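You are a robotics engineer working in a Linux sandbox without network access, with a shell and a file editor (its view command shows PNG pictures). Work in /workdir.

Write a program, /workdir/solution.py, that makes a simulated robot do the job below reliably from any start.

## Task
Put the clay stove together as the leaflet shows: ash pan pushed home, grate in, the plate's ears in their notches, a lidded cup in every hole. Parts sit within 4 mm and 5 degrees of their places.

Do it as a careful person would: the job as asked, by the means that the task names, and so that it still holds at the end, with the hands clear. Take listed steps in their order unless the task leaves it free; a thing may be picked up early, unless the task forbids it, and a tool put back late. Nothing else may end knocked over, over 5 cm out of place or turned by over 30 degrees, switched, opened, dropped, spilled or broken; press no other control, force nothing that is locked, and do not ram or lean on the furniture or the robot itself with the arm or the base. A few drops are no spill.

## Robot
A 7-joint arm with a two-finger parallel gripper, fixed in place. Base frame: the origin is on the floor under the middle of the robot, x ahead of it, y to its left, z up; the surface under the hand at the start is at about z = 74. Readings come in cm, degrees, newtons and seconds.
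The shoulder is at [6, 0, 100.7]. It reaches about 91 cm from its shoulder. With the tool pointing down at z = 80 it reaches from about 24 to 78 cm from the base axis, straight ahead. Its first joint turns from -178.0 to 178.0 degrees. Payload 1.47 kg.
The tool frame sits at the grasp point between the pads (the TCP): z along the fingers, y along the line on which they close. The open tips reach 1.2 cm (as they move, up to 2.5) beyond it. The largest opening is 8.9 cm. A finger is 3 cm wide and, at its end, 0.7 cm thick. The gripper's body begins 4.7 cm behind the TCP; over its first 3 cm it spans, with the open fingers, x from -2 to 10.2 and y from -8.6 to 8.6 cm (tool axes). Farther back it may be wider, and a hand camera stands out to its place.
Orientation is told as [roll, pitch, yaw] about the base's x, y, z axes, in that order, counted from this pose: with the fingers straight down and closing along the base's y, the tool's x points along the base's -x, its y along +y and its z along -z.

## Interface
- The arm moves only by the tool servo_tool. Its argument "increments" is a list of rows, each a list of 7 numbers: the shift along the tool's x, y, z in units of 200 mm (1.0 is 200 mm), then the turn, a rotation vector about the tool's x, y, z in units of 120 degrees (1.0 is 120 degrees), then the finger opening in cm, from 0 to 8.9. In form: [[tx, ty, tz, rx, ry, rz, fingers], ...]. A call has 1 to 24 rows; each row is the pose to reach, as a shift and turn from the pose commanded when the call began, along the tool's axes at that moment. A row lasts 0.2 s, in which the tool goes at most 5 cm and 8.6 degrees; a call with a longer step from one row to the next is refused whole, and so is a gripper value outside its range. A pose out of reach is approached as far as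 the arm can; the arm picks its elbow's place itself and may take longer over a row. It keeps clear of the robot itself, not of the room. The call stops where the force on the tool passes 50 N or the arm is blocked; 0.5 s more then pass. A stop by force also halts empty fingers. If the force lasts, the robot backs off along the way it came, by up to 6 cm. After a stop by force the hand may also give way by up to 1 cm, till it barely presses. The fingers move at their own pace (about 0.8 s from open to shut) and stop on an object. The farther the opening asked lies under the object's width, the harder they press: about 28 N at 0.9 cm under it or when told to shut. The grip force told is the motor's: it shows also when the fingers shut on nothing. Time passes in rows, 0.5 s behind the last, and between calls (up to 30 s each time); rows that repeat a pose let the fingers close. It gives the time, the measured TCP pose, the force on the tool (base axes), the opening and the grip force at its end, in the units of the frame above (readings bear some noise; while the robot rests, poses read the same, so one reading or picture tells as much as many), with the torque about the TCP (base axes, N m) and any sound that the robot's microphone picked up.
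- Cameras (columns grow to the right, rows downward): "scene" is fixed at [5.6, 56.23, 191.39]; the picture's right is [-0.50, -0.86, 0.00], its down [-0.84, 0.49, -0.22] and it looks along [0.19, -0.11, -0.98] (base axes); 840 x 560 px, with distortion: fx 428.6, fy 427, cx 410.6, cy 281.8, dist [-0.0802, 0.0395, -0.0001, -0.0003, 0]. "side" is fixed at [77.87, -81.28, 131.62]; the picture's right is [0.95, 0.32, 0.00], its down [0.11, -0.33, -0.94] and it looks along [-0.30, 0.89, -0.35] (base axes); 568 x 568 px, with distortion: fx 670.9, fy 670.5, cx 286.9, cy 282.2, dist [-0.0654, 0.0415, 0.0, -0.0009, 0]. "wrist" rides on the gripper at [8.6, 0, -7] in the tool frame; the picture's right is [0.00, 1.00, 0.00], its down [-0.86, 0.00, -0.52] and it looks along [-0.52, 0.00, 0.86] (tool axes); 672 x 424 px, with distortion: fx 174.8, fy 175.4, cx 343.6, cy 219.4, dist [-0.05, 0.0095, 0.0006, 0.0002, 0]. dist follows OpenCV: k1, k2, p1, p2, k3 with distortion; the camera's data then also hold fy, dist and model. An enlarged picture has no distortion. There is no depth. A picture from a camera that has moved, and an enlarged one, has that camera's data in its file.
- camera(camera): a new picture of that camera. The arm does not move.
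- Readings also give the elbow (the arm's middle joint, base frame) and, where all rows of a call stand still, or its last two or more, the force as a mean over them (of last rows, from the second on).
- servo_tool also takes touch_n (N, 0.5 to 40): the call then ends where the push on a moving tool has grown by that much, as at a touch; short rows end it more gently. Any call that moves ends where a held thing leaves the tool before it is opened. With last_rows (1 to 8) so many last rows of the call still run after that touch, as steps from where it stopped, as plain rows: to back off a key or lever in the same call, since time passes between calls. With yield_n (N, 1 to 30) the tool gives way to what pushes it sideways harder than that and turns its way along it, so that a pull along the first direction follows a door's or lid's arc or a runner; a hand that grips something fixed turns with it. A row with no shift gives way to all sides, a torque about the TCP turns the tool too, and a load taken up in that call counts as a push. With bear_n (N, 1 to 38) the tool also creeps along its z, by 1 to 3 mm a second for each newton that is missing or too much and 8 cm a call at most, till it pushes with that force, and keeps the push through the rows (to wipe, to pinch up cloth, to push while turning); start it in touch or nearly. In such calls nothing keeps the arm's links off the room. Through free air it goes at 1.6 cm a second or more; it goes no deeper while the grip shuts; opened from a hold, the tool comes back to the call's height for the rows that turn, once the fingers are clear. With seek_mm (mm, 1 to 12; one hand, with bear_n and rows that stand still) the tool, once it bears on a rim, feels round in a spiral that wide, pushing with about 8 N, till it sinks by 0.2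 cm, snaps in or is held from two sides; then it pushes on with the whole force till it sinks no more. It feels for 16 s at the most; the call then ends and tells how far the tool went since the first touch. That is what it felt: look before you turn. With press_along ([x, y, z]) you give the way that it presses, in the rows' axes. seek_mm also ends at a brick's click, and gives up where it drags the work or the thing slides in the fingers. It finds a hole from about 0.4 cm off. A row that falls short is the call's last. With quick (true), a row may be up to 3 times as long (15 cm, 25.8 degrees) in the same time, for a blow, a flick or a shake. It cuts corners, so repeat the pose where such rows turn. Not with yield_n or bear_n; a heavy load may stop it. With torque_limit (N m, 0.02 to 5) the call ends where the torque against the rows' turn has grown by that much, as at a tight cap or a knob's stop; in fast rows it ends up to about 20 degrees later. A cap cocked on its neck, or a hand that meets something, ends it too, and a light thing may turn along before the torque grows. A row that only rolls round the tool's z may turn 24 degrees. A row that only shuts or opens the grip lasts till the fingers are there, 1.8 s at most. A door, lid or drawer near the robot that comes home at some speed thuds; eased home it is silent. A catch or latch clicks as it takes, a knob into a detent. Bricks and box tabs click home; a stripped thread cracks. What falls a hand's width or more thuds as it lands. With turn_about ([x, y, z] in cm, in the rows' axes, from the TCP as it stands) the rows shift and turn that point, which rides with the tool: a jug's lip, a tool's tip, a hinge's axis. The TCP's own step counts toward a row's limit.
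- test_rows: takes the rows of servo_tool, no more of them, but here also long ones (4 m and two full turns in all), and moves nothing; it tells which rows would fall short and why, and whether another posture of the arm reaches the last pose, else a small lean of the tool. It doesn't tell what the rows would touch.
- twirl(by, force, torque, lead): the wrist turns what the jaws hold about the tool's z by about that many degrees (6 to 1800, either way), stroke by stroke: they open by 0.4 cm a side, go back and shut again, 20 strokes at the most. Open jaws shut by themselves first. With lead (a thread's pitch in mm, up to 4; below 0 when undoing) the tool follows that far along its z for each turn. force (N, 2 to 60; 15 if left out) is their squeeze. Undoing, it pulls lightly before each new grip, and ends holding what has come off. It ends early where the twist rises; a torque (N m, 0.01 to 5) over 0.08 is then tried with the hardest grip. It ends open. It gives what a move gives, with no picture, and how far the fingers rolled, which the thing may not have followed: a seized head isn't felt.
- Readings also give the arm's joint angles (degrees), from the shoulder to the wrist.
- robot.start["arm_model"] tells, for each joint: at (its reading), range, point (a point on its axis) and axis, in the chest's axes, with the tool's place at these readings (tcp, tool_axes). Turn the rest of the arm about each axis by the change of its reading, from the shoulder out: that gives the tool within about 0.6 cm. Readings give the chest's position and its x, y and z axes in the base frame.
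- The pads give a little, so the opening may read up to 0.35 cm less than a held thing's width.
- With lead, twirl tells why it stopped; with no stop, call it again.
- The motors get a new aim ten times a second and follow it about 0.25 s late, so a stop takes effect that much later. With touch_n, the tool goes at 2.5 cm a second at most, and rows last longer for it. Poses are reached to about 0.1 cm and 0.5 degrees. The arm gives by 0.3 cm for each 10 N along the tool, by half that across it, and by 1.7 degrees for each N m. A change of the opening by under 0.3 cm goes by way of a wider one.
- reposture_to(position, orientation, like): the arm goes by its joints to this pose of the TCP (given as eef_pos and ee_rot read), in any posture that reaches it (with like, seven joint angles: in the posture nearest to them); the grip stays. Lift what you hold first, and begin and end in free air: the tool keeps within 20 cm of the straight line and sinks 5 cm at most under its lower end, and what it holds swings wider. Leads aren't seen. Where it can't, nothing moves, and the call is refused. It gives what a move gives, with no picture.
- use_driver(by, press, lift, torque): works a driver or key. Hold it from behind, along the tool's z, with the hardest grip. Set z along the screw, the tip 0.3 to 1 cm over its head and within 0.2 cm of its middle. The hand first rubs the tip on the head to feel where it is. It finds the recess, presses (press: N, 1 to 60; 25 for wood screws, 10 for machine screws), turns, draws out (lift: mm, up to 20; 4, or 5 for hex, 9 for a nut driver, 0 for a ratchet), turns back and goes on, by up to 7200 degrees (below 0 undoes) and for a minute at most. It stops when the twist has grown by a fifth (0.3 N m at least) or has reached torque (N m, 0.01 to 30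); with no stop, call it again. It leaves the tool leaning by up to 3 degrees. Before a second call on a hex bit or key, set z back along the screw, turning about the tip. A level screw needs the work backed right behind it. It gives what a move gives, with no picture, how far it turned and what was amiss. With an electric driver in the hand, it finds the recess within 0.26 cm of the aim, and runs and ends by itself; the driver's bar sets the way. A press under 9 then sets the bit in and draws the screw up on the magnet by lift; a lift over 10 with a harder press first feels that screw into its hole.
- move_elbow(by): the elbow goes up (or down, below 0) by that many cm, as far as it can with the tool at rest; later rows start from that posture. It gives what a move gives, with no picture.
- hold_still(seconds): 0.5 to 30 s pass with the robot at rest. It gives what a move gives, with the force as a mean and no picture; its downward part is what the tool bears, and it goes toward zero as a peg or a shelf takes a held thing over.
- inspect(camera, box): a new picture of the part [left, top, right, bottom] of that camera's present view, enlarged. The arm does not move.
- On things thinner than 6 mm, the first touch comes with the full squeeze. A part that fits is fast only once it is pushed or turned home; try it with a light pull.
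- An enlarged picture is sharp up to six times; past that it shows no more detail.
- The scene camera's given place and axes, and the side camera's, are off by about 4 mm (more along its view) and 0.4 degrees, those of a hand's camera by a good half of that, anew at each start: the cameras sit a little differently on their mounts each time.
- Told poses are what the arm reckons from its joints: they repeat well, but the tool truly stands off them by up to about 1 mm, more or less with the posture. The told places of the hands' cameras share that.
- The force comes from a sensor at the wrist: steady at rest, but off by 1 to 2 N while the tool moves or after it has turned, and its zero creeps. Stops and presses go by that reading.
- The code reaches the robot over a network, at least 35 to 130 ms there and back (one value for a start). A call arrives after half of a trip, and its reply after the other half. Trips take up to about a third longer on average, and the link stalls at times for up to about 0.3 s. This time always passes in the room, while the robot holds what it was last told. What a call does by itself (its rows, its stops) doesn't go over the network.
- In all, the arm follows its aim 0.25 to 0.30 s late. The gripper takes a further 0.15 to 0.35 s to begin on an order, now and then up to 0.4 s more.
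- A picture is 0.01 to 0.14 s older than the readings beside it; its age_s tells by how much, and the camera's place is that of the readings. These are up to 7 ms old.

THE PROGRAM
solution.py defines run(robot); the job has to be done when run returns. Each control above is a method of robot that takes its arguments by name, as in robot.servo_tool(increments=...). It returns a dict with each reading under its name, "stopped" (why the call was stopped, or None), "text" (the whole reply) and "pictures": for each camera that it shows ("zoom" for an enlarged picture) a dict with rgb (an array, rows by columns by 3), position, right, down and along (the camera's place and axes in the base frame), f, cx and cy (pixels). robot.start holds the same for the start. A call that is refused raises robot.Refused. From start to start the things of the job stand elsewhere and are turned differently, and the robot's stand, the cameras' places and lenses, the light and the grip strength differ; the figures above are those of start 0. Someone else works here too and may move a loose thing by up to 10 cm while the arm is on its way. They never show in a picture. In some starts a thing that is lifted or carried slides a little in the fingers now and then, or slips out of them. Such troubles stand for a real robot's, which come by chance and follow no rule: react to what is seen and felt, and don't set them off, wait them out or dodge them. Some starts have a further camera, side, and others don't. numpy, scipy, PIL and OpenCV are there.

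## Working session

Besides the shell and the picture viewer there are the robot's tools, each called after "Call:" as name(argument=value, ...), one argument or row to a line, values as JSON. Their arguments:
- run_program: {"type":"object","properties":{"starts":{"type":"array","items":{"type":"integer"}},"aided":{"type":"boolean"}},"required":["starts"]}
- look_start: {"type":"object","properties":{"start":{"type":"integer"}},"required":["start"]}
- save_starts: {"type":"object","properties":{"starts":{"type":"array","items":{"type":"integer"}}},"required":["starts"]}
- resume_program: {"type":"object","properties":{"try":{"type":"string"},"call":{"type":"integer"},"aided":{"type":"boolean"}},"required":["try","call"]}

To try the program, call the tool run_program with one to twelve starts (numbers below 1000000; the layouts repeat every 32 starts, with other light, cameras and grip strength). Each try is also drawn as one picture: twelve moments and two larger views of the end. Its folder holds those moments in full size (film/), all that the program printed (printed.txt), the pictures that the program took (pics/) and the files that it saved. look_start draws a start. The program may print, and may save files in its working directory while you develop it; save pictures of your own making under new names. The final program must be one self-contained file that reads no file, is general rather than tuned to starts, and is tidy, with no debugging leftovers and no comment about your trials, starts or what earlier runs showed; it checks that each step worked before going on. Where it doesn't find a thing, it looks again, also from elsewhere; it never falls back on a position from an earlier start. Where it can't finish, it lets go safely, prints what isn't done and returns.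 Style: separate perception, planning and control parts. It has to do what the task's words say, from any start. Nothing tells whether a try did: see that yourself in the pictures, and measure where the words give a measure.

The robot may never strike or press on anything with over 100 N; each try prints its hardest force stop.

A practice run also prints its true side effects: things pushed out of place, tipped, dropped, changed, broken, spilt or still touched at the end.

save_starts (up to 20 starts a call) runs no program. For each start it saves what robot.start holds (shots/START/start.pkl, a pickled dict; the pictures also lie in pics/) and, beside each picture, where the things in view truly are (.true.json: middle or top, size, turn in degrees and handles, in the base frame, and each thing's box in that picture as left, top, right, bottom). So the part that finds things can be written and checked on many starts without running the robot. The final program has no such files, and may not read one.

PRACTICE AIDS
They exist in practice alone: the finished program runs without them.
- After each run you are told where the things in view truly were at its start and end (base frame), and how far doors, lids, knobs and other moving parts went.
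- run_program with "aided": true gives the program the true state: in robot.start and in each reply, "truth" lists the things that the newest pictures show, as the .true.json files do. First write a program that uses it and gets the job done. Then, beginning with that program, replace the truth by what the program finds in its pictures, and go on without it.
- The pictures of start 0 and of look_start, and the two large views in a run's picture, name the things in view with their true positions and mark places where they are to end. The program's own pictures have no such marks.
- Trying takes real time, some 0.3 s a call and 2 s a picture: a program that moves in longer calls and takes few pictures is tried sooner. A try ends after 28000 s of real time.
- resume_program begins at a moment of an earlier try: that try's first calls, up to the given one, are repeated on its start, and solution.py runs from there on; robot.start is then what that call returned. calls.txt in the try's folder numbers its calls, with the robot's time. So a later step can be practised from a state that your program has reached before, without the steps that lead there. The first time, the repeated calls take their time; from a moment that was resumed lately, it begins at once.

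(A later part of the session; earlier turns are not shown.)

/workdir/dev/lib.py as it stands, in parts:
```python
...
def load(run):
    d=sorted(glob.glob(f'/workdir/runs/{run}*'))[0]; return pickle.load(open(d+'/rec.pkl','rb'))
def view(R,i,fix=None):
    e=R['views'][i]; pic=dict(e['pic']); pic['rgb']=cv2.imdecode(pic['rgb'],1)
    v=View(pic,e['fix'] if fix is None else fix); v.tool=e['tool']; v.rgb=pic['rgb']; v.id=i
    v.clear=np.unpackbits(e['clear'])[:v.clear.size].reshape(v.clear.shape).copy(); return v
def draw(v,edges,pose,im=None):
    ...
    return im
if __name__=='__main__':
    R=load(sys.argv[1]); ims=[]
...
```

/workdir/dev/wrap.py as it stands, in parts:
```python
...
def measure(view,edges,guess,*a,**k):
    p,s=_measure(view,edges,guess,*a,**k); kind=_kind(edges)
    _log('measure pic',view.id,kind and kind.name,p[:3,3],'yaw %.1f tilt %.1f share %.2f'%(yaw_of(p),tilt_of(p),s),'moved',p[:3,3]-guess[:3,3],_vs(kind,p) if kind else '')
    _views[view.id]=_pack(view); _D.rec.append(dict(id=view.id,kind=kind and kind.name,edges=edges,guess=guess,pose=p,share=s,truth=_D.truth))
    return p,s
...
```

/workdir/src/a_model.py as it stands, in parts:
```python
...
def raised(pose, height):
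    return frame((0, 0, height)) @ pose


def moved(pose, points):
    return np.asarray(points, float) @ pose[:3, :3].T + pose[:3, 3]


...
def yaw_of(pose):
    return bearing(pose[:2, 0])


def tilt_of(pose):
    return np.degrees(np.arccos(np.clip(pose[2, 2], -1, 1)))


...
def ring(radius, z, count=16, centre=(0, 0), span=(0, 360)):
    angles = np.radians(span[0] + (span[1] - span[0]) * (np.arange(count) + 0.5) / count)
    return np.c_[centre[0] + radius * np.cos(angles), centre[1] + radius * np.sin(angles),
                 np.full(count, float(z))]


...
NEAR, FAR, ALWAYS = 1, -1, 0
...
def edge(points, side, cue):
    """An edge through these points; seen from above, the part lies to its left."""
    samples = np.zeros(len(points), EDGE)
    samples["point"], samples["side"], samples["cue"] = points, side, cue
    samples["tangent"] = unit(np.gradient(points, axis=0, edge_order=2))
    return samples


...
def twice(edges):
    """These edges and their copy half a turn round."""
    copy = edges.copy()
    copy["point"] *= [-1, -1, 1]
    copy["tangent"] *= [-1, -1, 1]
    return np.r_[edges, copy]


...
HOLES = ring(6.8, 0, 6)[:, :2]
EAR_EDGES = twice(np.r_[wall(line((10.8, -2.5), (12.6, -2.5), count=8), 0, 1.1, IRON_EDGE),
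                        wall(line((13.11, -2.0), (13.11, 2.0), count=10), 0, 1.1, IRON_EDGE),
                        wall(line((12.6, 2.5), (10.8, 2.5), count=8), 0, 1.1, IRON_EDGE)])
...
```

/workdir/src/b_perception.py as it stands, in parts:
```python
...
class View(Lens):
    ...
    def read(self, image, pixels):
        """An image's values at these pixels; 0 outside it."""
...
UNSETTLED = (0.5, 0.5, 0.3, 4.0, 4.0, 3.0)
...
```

View /workdir/start0/pics/000_scene.png

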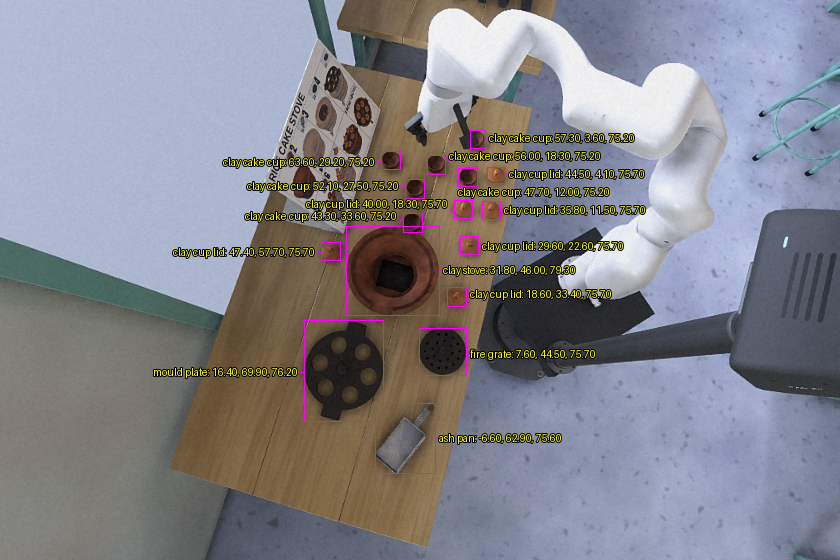

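```bash
cd /workdir; grep 'measure pic' runs/013_start20/log.txt | cut -c1-200 | tail -26; cat runs/013_start20/calls.txt | tail -5; python3 dev/lib.py 013 48 76 200 268 2>&1 | tail -3
```

```text
[136 255]   measure pic 136 cup [51.76 26.05 83.97] yaw -90.4 tilt 0.4 share 1.00 moved [0.1  0.04 0.11] err [0.05 0.05 0.07] dyaw 0.0 true tilt 0
[144 266]    measure pic 144 cup [ 63.01 -18.45  74.  ] yaw 0.1 tilt 0.0 share 1.00 moved [ 0.04 -0.    0.  ] err [0.01 0.05 0.  ] dyaw 0.0 true tilt 0
[149 276]     measure pic 149 cup [51.51 14.33 87.37] yaw 29.9 tilt 0.5 share 0.89 moved [ 0.01 -0.05  0.04] err [0.01 0.03 0.07] dyaw 0.0 true tilt 0
[155 285]   measure pic 155 cup [51.68 14.36 84.11] yaw -90.3 tilt 3.4 share 1.00 moved [0.09 0.13 0.25] err [-0.03 -0.01  0.01] dyaw 0.0 true tilt 4
[158 290]    measure pic 158 cup [ 47.19 -27.26  74.  ] yaw -0.0 tilt 0.0 share 1.00 moved [ 0.13 -0.08  0.  ] err [-0.01  0.04  0.  ] dyaw 0.0 true tilt 0
[168 304]    measure pic 168 cup [ 48.91 -23.9   74.  ] yaw -0.0 tilt 0.0 share 1.00 moved [ 0.12 -0.01  0.  ] err [0.01 0.1  0.  ] dyaw 0.0 true tilt 0
[173 316]     measure pic 173 cup [48.32 20.19 87.42] yaw 104.6 tilt 0.6 share 0.75 moved [ 0.04 -0.04  0.02] err [ 0.02 -0.02  0.02] dyaw 0.0 true tilt 0
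[179 325]   measure pic 179 cup [48.29 20.19 83.93] yaw -90.4 tilt 0.3 share 1.00 moved [0.07 0.04 0.07] err [ 0.09 -0.02  0.03] dyaw 0.0 true tilt 0
[182 329]    measure pic 182 lid [34.55  9.85 74.  ] yaw -0.1 tilt 0.0 share 0.94 moved [-0.09 -0.01 -0.  ] err [ 0.05  0.05 -0.  ] dyaw 0.0 true tilt 0
[187 339]     measure pic 187 lid [61.87 20.08 89.03] yaw 14.7 tilt 0.7 share 0.84 moved [-0.   -0.05  0.02] err [0.06 0.07 0.03] dyaw 0.0 true tilt 0
[193 348]   measure pic 193 lid [62.36 20.11 86.11] yaw -90.3 tilt 9.3 share 0.84 moved [0.54 0.05 0.54] err [0.73 0.03 0.38] dyaw 0.0 true tilt 0
[196 352]    measure pic 196 lid [46.12 -4.7  74.  ] yaw 0.2 tilt 0.0 share 0.90 moved [ 0.03 -0.04 -0.  ] err [ 0.02 -0.   -0.  ] dyaw 0.0 true tilt 0
[201 362]     measure pic 201 lid [58.53 26.13 89.02] yaw 29.8 tilt 0.8 share 0.83 moved [-0.02 -0.08 -0.02] err [0.12 0.12 0.02] dyaw 0.0 true tilt 0
[207 371]   measure pic 207 lid [58.82 26.3  86.01] yaw -90.1 tilt 8.4 share 0.88 moved [0.36 0.33 0.45] err [0.51 0.35 0.3 ] dyaw 0.0 true tilt 0
[210 375]    measure pic 210 lid [33.19 -3.35 74.  ] yaw -3.4 tilt 0.0 share 0.94 moved [-0.07 -0.06 -0.  ] err [-0.01  0.05 -0.  ] dyaw 0.0 true tilt 0
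[215 385]     measure pic 215 lid [58.46 14.37 88.96] yaw 11.5 tilt 0.0 share 0.82 moved [-0.   -0.06 -0.01] err [0.06 0.07 0.07] dyaw 0.0 true tilt 0
[221 394]   measure pic 221 lid [58.52 14.3  85.7 ] yaw -90.3 tilt 0.8 share 0.99 moved [0.13 0.1  0.14] err [ 0.01  0.07 -0.  ] dyaw 0.0 true tilt 0
[224 398]    measure pic 224 lid [ 50.04 -14.16  74.  ] yaw -2.5 tilt 0.0 share 0.89 moved [-0.07  0.03 -0.  ] err [ 0.04  0.04 -0.  ] dyaw 0.0 true tilt 0
[229 408]     measure pic 229 lid [51.82 26.07 89.04] yaw 41.8 tilt 0.0 share 0.80 moved [ 0.01 -0.06  0.02] err [0.11 0.07 0.04] dyaw 0.0 true tilt 0
[235 417]   measure pic 235 lid [51.75 26.11 85.71] yaw -90.3 tilt 2.2 share 0.97 moved [0.1  0.1  0.15] err [-0.01 -0.01  0.01] dyaw 0.0 true tilt 0
[239 424]    measure pic 239 lid [ 58.53 -27.37  74.  ] yaw 5.0 tilt 0.0 share 0.94 moved [-0.08  0.03 -0.  ] err [ 0.03  0.03 -0.  ] dyaw 0.0 true tilt 0
[245 436]     measure pic 245 lid [51.8  14.41 88.96] yaw 49.6 tilt 0.6 share 0.86 moved [ 0.04 -0.05 -0.03] err [ 0.09  0.11 -0.04] dyaw 0.0 true tilt 0
[251 444]   measure pic 251 lid [51.7  14.46 85.83] yaw -90.3 tilt 4.0 share 0.94 moved [0.12 0.22 0.27] err [-0.05  0.05  0.02] dyaw 0.0 true tilt 4
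[254 449]    measure pic 254 lid [ 35.1  -25.78  74.  ] yaw 2.7 tilt 0.0 share 0.88 moved [-0.08  0.1  -0.  ] err [ 0.    0.02 -0.  ] dyaw 0.0 true tilt 0
[260 461]     measure pic 260 lid [48.31 20.25 89.04] yaw 77.5 tilt 0.4 share 0.86 moved [ 0.04 -0.03  0.  ] err [-0.    0.04  0.04] dyaw 0.0 true tilt 0
[266 470]   measure pic 266 lid [48.33 20.19 85.68] yaw -90.3 tilt 2.3 share 0.99 moved [0.11 0.04 0.13] err [-0.03  0.05 -0.02] dyaw 0.0 true tilt 0
264 468.4 s servo_tool
265 470.1 s servo_tool
266 470.2 s inspect
267 472.1 s servo_tool
268 472.2 s inspect
    e=R['views'][i]; pic=dict(e['pic']); pic['rgb']=cv2.imdecode(pic['rgb'],1)
      ~~~~~~~~~~^^^
KeyError: 200
```

View /workdir/runs/013_start20/film.png

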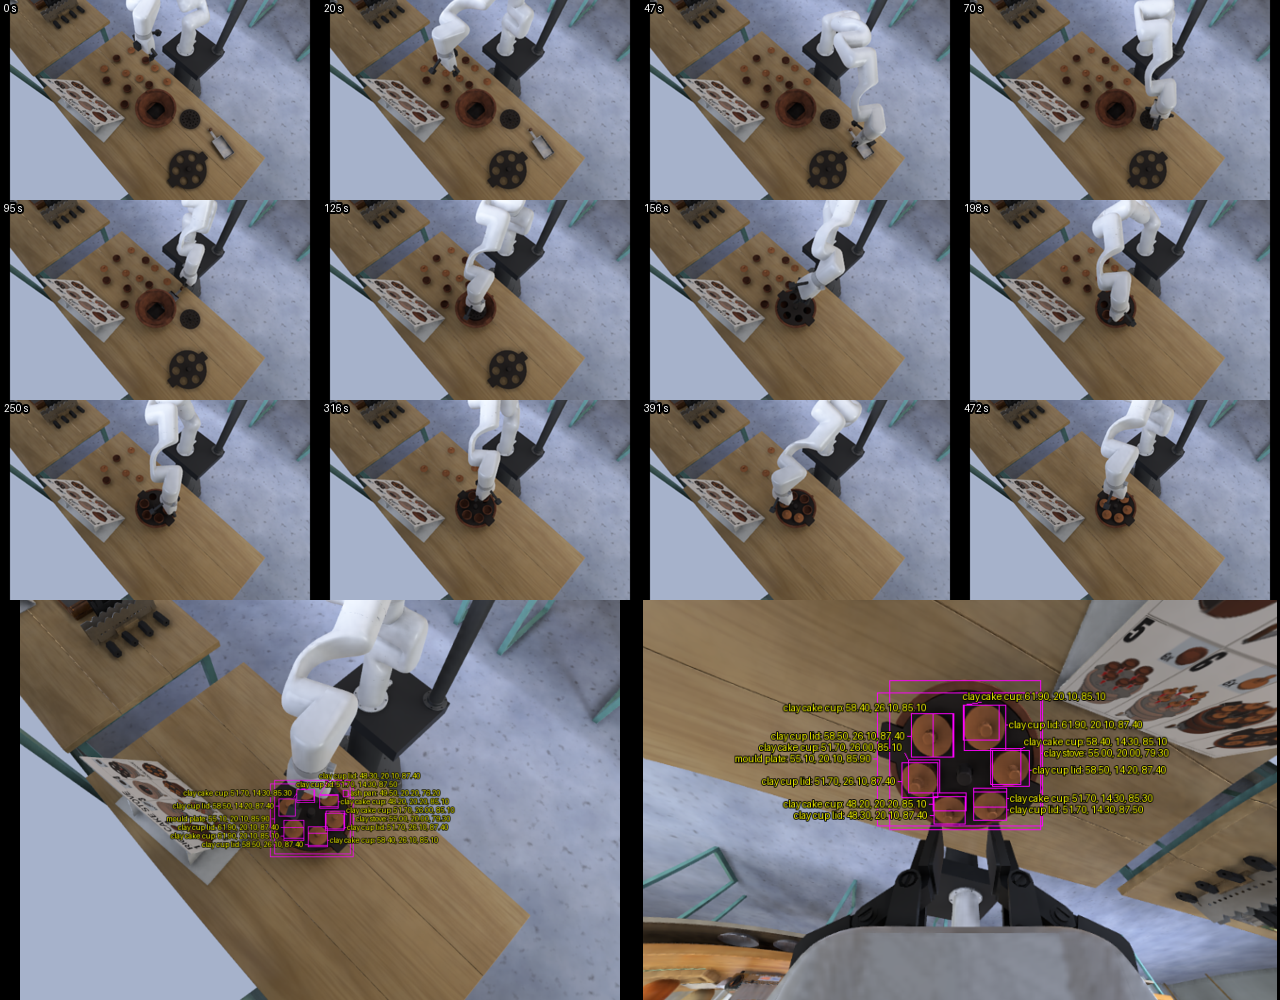

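```bash
cd /workdir; python3 dev/lib.py 013 193 76 221 251; ls runs/013_start20/pics | tail -5
```

```text
300_zoom.png
306_zoom.json
306_zoom.png
308_zoom.json
308_zoom.png
```

View /workdir/view/m.jpg

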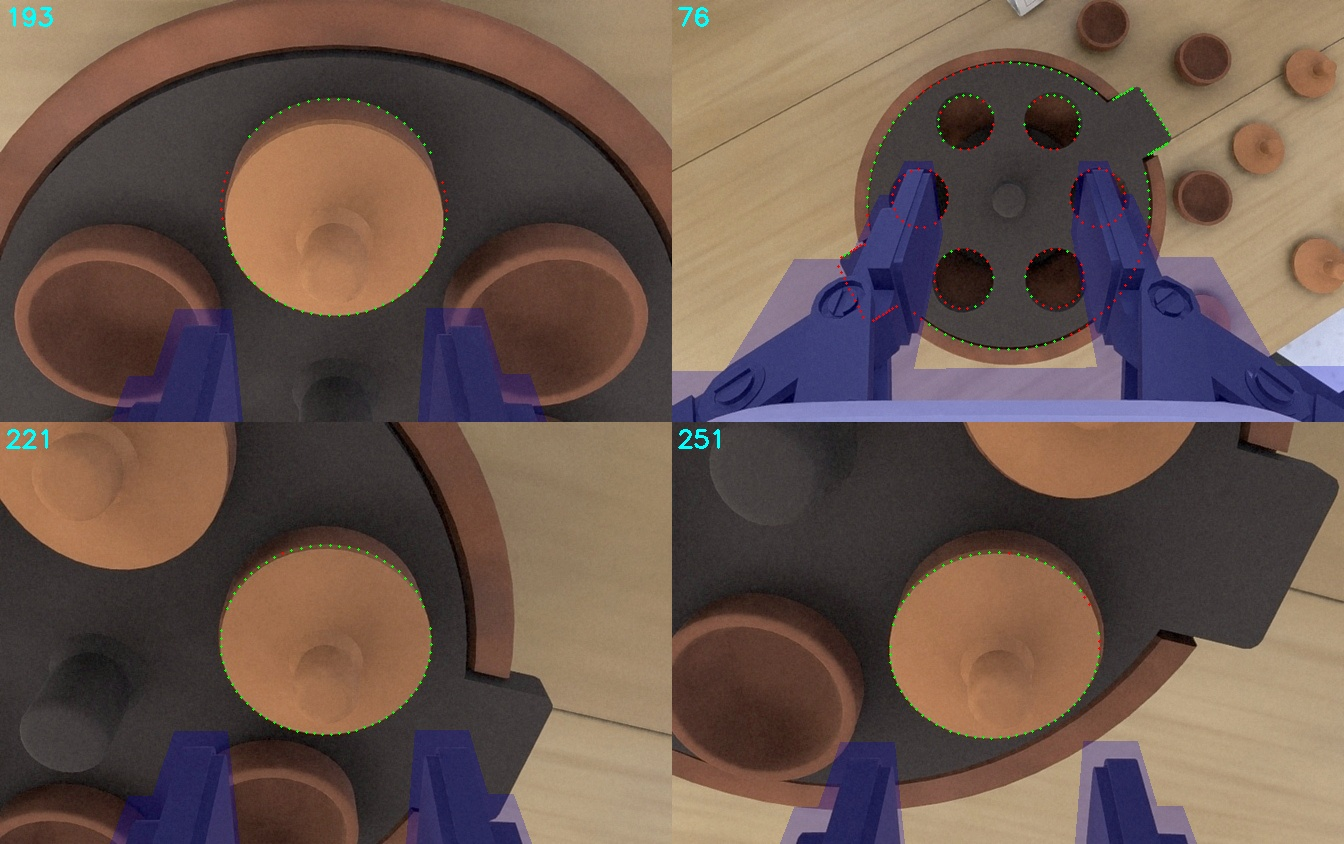

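```bash
cd /workdir; grep '^\[[0-9 ]*\] *\. ' runs/013_start20/log.txt | sed -n '1,75p' | sed 's/  */ /g; s/STOP stopped in/STOP/' | cut -c1-190
```

```text
[3 2] . move_ 0 [42.63, -0.54, 104.07] [0.0, 0.1, 0.0] F [-0.1, 0.1, 0.3] w 8.88 q [35, -26, -29, 126, -12, 77, -169] {'out of reach, approached as far as the arm can': 'row 1'} time_s: 1.8 
[4 7] . servo 22 [30.21, -23.93, 104.02] [0.2, 0.1, -143.6] F [-0.3, 0.7, -0.5] w 8.88 q [-10, -32, -27, 130, -14, 78, -67] 
[5 11] . servo 18 [11.53, -31.53, 108.01] [-0.2, 0.2, 100.2] F [0.0, 0.9, -0.3] w 8.88 q [-47, -35, -24, 126, -13, 86, 14] 
[7 20] . servo 22 [53.65, -1.12, 100.61] [-0.2, 0.0, 178.7] F [-0.1, 1.0, -0.4] w 8.88 q [-6, 0, 4, 110, 0, 70, 0] 
[8 23] . servo 8 [54.53, 19.19, 100.57] [0.0, -0.1, -158.7] F [-0.1, 1.0, -0.6] w 8.88 q [7, 9, 16, 100, -3, 72, 2] 
[10 27] . servo 17 [54.52, 19.07, 95.59] [0.2, 0.1, 101.5] F [-0.2, 0.7, -0.3] w 8.88 q [14, 11, 8, 106, -2, 64, 101] 
[12 31] . servo 17 [54.55, 19.14, 93.66] [0.2, 0.2, -158.7] F [0.2, 0.8, -0.3] w 8.88 q [7, 12, 16, 108, -4, 60, 3] 
[14 35] . servo 17 [54.48, 19.16, 95.62] [0.1, -0.2, -58.4] F [-0.3, 0.5, -0.2] w 8.88 q [-1, 11, 25, 106, -5, 64, -96] 
[16 41] . servo 22 [49.37, 45.69, 86.44] [0.1, -3.3, 157.6] F [-0.2, 0.7, -0.4] w 8.88 q [41, 38, 6, 80, -1, 63, 69] 
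[17 44] . servo 12 [40.6, 59.24, 86.53] [-0.1, -5.2, 82.7] F [0.2, 0.7, -0.3] w 8.88 q [63, 46, -6, 69, 7, 61, 153] 
[20 47] . servo 6 [41.15, 59.26, 79.42] [-0.1, -5.1, 76.9] F [-0.3, 0.6, -0.1] w 8.88 q [64, 51, -7, 71, 9, 53, 158] 
[21 49] . servo 9 6 [41.11, 59.3, 76.26] [-0.2, -5.1, 76.9] F [0.2, 0.3, -0.3] w 8.88 q [62, 54, -5, 71, 7, 50, 158] 
[22 50] . servo 1 [41.14, 59.28, 76.28] [-0.2, -5.1, 76.9] F [0.1, 0.2, 0.2] w 7.4 q [62, 54, -5, 71, 7, 50, 158] 
[23 53] . servo 22 [41.29, 55.69, 81.76] [-0.4, -5.0, 100.1] F [0.5, -0.2, -0.2] w 6.2 q [57, 43, 0, 81, 4, 52, 134] STOP row 8: the held thing left the tool; the commanded pose is now the m
[24 54] . servo 1 [41.24, 55.73, 81.79] [-0.3, -5.1, 100.0] F [-0.1, 0.1, 0.1] w 8.68 q [57, 43, 0, 81, 4, 52, 134] 
[25 56] . servo 4 [41.25, 55.75, 86.81] [-0.4, -5.2, 100.1] F [-0.2, 0.0, -0.2] w 8.68 q [57, 40, -1, 78, 4, 58, 134] 
[27 58] . servo 6 [40.58, 59.32, 86.43] [-0.2, -5.1, 78.0] F [-0.2, 0.0, 0.1] w 8.68 q [63, 46, -5, 69, 6, 61, 158] 
[30 60] . servo 6 [40.95, 58.96, 79.43] [-0.2, -5.1, 74.8] F [-0.2, 0.2, 0.1] w 8.68 q [63, 50, -6, 73, 7, 52, 160] 
[31 63] . servo 9 6 [40.94, 58.91, 76.32] [-0.2, -5.1, 74.8] F [-0.1, 0.0, 0.3] w 8.68 q [63, 53, -6, 73, 7, 49, 160] 
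[32 64] . servo 1 [40.94, 58.91, 76.33] [-0.1, -5.1, 74.8] F [0.3, 0.6, 0.6] w 7.4 q [63, 53, -6, 73, 8, 49, 160] 
[33 70] . servo 22 [39.95, 39.32, 81.8] [0.0, -4.7, -152.1] F [-0.1, 0.3, -1.3] w 7.4 q [32, 24, 18, 111, -7, 50, 26] 
[34 75] . servo 22 [32.14, 20.15, 88.17] [0.3, -5.0, -0.3] F [-0.1, -0.4, -0.7] w 7.4 q [27, -24, 12, 156, 3, 43, -143] 
[35 76] . servo 3 [32.16, 20.22, 82.3] [0.3, -5.0, -0.4] F [0.4, -0.3, -0.8] w 7.4 q [26, -14, 14, 160, 1, 30, -141] 
[37 80] . servo 14 5.0 [35.57, 20.14, 77.46] [0.2, -7.5, -0.3] F [-0.1, 0.1, -1.1] w 7.4 q [20, 0, 14, 157, -15, 17, -132] 
[38 85] . servo 22 5.0 [40.32, 20.1, 77.43] [0.2, -7.5, -0.3] F [0.1, 0.0, -1.5] w 7.4 q [18, 7, 12, 149, -16, 18, -135] 
[39 86] . servo 5 3 [40.38, 20.12, 77.25] [0.0, -8.0, -0.3] F [-0.2, -0.2, -0.1] w 7.4 q [18, 7, 12, 149, -18, 18, -134] STOP row 5: the force on the tool changed by as much as was asked; th
[40 88] . servo 1 [40.26, 20.14, 77.27] [0.0, -8.0, -0.3] F [0.1, -0.2, 0.2] w 8.88 q [18, 7, 12, 150, -18, 18, -133] 
[41 90] . servo 8 [40.29, 20.11, 87.51] [0.1, -8.0, -0.3] F [-0.2, -0.1, 0.1] w 8.88 q [19, -10, 13, 146, -3, 37, -145] 
[43 93] . servo 9 [28.35, 20.23, 82.09] [0.2, -0.2, -0.3] F [-0.2, -0.1, 0.0] w 0.92 q [28, -18, 16, 162, 8, 35, -144] 
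[44 95] . servo 10 5.0 [28.37, 20.22, 78.41] [0.2, -0.2, -0.3] F [0.1, 0.0, 0.1] w 0.92 q [27, -10, 17, 163, 6, 26, -142] 
[45 100] . servo 21 6 [37.78, 20.18, 77.81] [0.2, -0.2, -0.3] F [-0.5, 0.0, 0.2] w 0.96 q [21, 5, 12, 149, -2, 26, -146] 
[46 103] . servo 19 5 [38.45, 20.16, 77.76] [0.1, 0.1, -0.2] F [-0.3, -0.1, 0.1] w 0.96 q [20, 6, 11, 147, -2, 27, -147] STOP row 13: the force on the tool changed by as much as was asked; t
[47 106] . servo 7 [37.04, 20.16, 82.82] [0.2, 0.0, -0.2] F [0.0, 0.0, -0.1] w 0.92 q [21, -5, 12, 148, 2, 37, -148] 
[49 111] . servo 22 [42.61, 37.64, 85.49] [-0.1, 0.1, -134.7] F [-0.1, 0.6, -0.2] w 4.52 q [33, 18, 14, 113, -6, 49, 4] 
[52 113] . servo 5 [42.68, 37.77, 81.19] [-0.1, 0.1, -134.7] F [-0.1, 0.8, -0.1] w 4.52 q [33, 23, 13, 115, -7, 43, 6] 
[53 116] . servo 9 6 [42.69, 37.76, 77.98] [-0.1, 0.1, -134.7] F [0.0, -0.1, 0.2] w 4.52 q [34, 27, 12, 115, -9, 39, 7] 
[54 117] . servo 1 [42.68, 37.75, 77.97] [0.0, 0.2, -134.7] F [-0.1, -0.1, 0.0] w 1.76 q [34, 27, 12, 115, -9, 39, 7] 
[55 121] . servo 15 [55.03, 20.11, 86.89] [0.1, 0.0, -165.0] F [0.0, -0.1, -2.0] w 1.76 q [19, 18, 4, 111, -2, 51, 8] 
[57 122] . servo 3 [55.07, 20.2, 86.94] [0.1, 0.0, -165.1] F [0.0, -0.2, -2.4] w 1.76 q [19, 18, 4, 111, -2, 51, 8] 
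[58 125] . servo 8 4 [55.08, 20.17, 84.17] [-0.4, -0.2, -165.1] F [-0.1, 0.1, -2.0] w 1.76 q [19, 20, 4, 112, -1, 48, 8] 
[59 127] . servo 12 4 [55.12, 20.16, 83.01] [-0.3, -0.2, -165.1] F [0.1, -0.1, -1.2] w 1.76 q [19, 22, 4, 113, -1, 46, 8] STOP row 11: the force on the tool changed by as much as was asked; 
[60 129] . servo 1 [55.06, 20.23, 83.0] [-0.3, -0.2, -165.1] F [0.0, -0.2, 0.1] w 4.48 q [19, 22, 4, 113, -1, 46, 8] 
[61 130] . servo 6 [55.07, 20.23, 90.42] [-0.4, 0.0, -165.1] F [0.1, 0.0, 0.1] w 4.48 q [19, 15, 4, 109, -1, 56, 8] 
[63 135] . servo 15 [64.61, 56.07, 91.63] [0.0, 38.1, -126.9] F [0.2, -0.8, -1.3] w 5.0 q [32, 52, 16, 66, -9, 26, -8] 
[66 138] . servo 7 [64.65, 56.28, 81.91] [0.0, 38.0, -127.3] F [-0.1, -0.3, -0.5] w 5.0 q [34, 61, 15, 66, -10, 17, -8] 
[67 140] . servo 9 6 [64.78, 56.29, 78.72] [0.0, 38.0, -127.3] F [-0.1, -0.2, 0.3] w 5.0 q [34, 65, 14, 64, -10, 15, -8] 
[68 142] . servo 1 [64.82, 56.24, 78.74] [0.0, 38.0, -127.3] F [1.0, -0.1, 0.1] w 2.2 q [34, 65, 14, 64, -10, 15, -8] 
[69 146] . servo 18 [54.27, 20.45, 91.27] [-0.1, 38.1, 149.9] F [0.2, -0.3, -5.6] w 2.2 q [104, 19, -75, 129, -31, 31, 88] 
[71 148] . servo 3 [54.51, 20.39, 91.48] [-0.2, 37.9, 149.8] F [-0.2, 0.0, -5.6] w 2.2 q [104, 19, -75, 129, -30, 31, 87] 
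[72 149] . servo 6 4 [54.48, 20.4, 89.64] [-0.1, 38.0, 149.9] F [0.2, -0.2, -5.7] w 2.2 q [100, 22, -72, 130, -29, 28, 88] 
[73 152] . servo 12 4 [54.51, 20.39, 88.53] [-0.1, 38.0, 149.9] F [-0.1, 0.2, -3.5] w 2.2 q [98, 23, -70, 130, -28, 26, 88] STOP row 10: the force on the tool changed by as much as was asked
[74 153] . servo 1 [54.51, 20.38, 88.53] [-0.1, 38.0, 149.9] F [0.2, -0.1, 0.0] w 4.96 q [98, 23, -70, 130, -28, 26, 88] 
[75 156] . servo 9 [54.47, 20.38, 101.59] [-0.2, 38.0, 149.9] F [-0.3, 0.0, 0.1] w 4.96 q [135, 11, -105, 122, -32, 46, 81] 
[77 161] . servo 17 [45.12, 3.56, 82.38] [0.2, 0.0, 60.3] F [0.2, -0.1, 1.0] w 6.76 q [108, 1, -103, 144, 2, 37, 124] 
[79 163] . servo 7 [45.31, 3.55, 82.58] [-0.1, -10.1, 90.3] F [0.1, 0.1, 0.9] w 6.76 q [110, 0, -108, 143, 17, 38, 78] 
[82 165] . servo 3 [45.19, 3.6, 80.89] [0.0, -10.1, 90.3] F [0.4, 0.1, 0.7] w 6.76 q [111, -7, -110, 144, 7, 33, 84] 
[83 168] . servo 9 6 [45.2, 3.63, 77.74] [0.0, -10.1, 90.2] F [-0.1, 0.0, 0.0] w 6.76 q [120, -15, -121, 145, -6, 27, 94] 
[84 169] . servo 1 [45.19, 3.62, 77.75] [0.0, -10.1, 90.2] F [-0.4, 0.0, 0.2] w 5.4 q [120, -15, -121, 145, -6, 27, 94] 
[85 173] . servo 17 [61.88, 20.0, 91.09] [0.0, -9.8, 164.9] F [0.0, -0.2, -0.4] w 5.4 q [160, -49, -120, 76, -34, 83, 53] 
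[87 174] . servo 3 [61.81, 20.06, 91.13] [-0.5, -9.5, 165.0] F [-0.2, 0.1, -0.4] w 5.4 q [160, -48, -120, 78, -34, 82, 53] 
[88 176] . servo 7 4 [61.8, 20.07, 88.79] [-0.4, -9.6, 165.0] F [0.4, 0.3, -0.2] w 5.4 q [159, -50, -121, 80, -35, 80, 54] 
[89 179] . servo 12 4 [61.85, 20.08, 87.69] [-0.4, -9.6, 165.0] F [0.2, 0.1, 0.6] w 5.4 q [159, -51, -121, 80, -36, 79, 54] STOP row 11: the force on the tool changed by as much as was asked
[90 181] . servo 1 [61.84, 20.1, 87.69] [-0.4, -9.6, 165.0] F [-0.2, 0.0, 0.0] w 6.8 q [159, -51, -121, 80, -36, 79, 54] 
[91 182] . servo 5 [61.82, 20.06, 92.56] [-0.4, -9.6, 165.0] F [0.1, 0.1, -0.3] w 6.8 q [160, -48, -119, 76, -34, 85, 53] 
[93 185] . servo 10 [64.78, 2.47, 82.26] [0.0, -0.1, 165.2] F [-0.3, -0.2, -0.3] w 6.8 q [139, -48, -123, 95, -45, 62, 44] 
[96 187] . servo 5 [65.44, 2.92, 80.62] [-0.2, -0.2, 150.3] F [0.0, 0.0, 0.0] w 6.8 q [142, -50, -126, 94, -44, 60, 58] 
[97 190] . servo 9 6 [65.55, 2.85, 77.43] [-0.2, -0.1, 150.4] F [-0.2, -0.2, -0.2] w 6.8 q [143, -53, -129, 94, -47, 58, 60] 
[98 191] . servo 1 [65.55, 2.85, 77.47] [-0.2, -0.1, 150.4] F [-0.3, -0.2, 0.5] w 5.32 q [143, -52, -129, 94, -47, 58, 60] 
[99 193] . move_ 0 [65.51, 2.97, 77.47] [-0.2, 0.0, 150.4] F [0.9, -0.2, 2.1] w 5.32 q [162, -41, -155, 96, -22, 48, 46] {'out of reach, approached as far as the arm can': 'row 1'} time_s: 1
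[100 198] . servo 22 [58.39, 25.96, 90.85] [0.2, 0.3, -90.3] F [0.0, -0.3, -0.3] w 5.2 q [158, -44, -114, 92, -42, 72, -38] 
[102 199] . servo 3 [58.39, 26.12, 90.94] [0.2, 0.3, -90.4] F [-0.2, -0.3, -0.5] w 5.2 q [158, -44, -114, 91, -42, 72, -38] 
[103 201] . servo 7 4 [58.38, 26.11, 88.63] [0.2, 0.3, -90.4] F [-0.1, 0.2, -0.4] w 5.2 q [158, -46, -115, 93, -44, 70, -37] 
[104 204] . servo 12 4 [58.42, 26.11, 87.48] [0.2, 0.2, -90.4] F [-0.1, 0.1, 0.3] w 5.2 q [158, -47, -115, 94, -45, 69, -36] STOP row 11: the force on the tool changed by as much as was aske
[105 205] . servo 1 [58.41, 26.11, 87.48] [0.2, 0.3, -90.4] F [0.0, 0.0, -0.1] w 6.76 q [158, -47, -115, 94, -45, 69, -36] 
[106 207] . servo 5 [58.37, 26.12, 92.38] [0.2, 0.3, -90.4] F [0.1, -0.1, -0.1] w 6.76 q [158, -44, -112, 90, -42, 74, -38] 
```

```bash
cd /workdir; cat > dev/t_seated.py <<'E'
exec(open('dev/lib.py').read().split("if __name__")[0])
R=load('013')
for cue in [((0,0.3,0.7),)*2,((0,0.6,0.5),)*2,((0.0,0.0,0.8),)*2]:
  E=edge(ring(2.62,0.97,72),ALWAYS,cue)
  print(cue)
  for i in (193,207,221,235,251,266):
    r=[r for r in R['rec'] if r['id']==i][0]; v=view(R,i); g=raised(r['guess'],0.11)
    p,s=measure(v,E,g,UNSETTLED)
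    print(i,moved(p,(0,0,1))-moved(g,(0,0,1)),'%.1f %.2f'%(tilt_of(p),s))
r=[r for r in R['rec'] if r['id']==76][0]; v=view(R,76); g=r['guess']
RIM=((0,0,0.6),(0,0,0.6))
HOLE=((-0.5,-0.5,0.3),(0,0,0.5))
E=np.concatenate([twice(edge(ring(10.48,1.1,40,span=(18,162)),ALWAYS,RIM)),EAR_EDGES]+[edge(ring(2.26,1.1,24,h,(360,0)),FAR,HOLE) for h in HOLES])
p,s=measure(v,E,g,UNSETTLED); print(p[:3,3]-g[:3,3],tilt_of(p),yaw_of(p)-yaw_of(g),s)
cv2.imwrite('view/m.jpg',cv2.resize(draw(v,E,p),None,fx=1.6,fy=1.6))
E
python3 dev/t_seated.py
```

```text
((0, 0.3, 0.7), (0, 0.3, 0.7))
193 [0.28 0.05 0.17] 1.9 0.93
207 [0.2  0.25 0.17] 2.0 0.99
221 [0.24 0.13 0.19] 0.3 0.99
235 [0.2  0.16 0.2 ] 0.3 0.99
251 [0.24 0.2  0.32] 3.3 1.00
266 [0.22 0.1  0.18] 0.3 1.00
((0, 0.6, 0.5), (0, 0.6, 0.5))
193 [0.3  0.06 0.19] 2.0 0.93
207 [0.19 0.25 0.18] 1.9 0.99
221 [0.27 0.13 0.17] 2.0 1.00
235 [0.2  0.16 0.2 ] 0.3 0.99
251 [0.24 0.2  0.32] 3.3 1.00
266 [0.22 0.1  0.18] 0.3 0.99
((0.0, 0.0, 0.8), (0.0, 0.0, 0.8))
193 [0.28 0.05 0.17] 1.9 0.93
207 [0.19 0.25 0.18] 1.9 0.99
221 [0.23 0.13 0.19] 0.2 0.96
235 [0.2  0.16 0.2 ] 0.3 0.99
251 [0.24 0.2  0.32] 3.3 1.00
266 [0.22 0.1  0.18] 0.3 1.00
[0.1  0.04 0.01] 0.2934204681117579 0.34009493502910004 0.8248175182481752
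```

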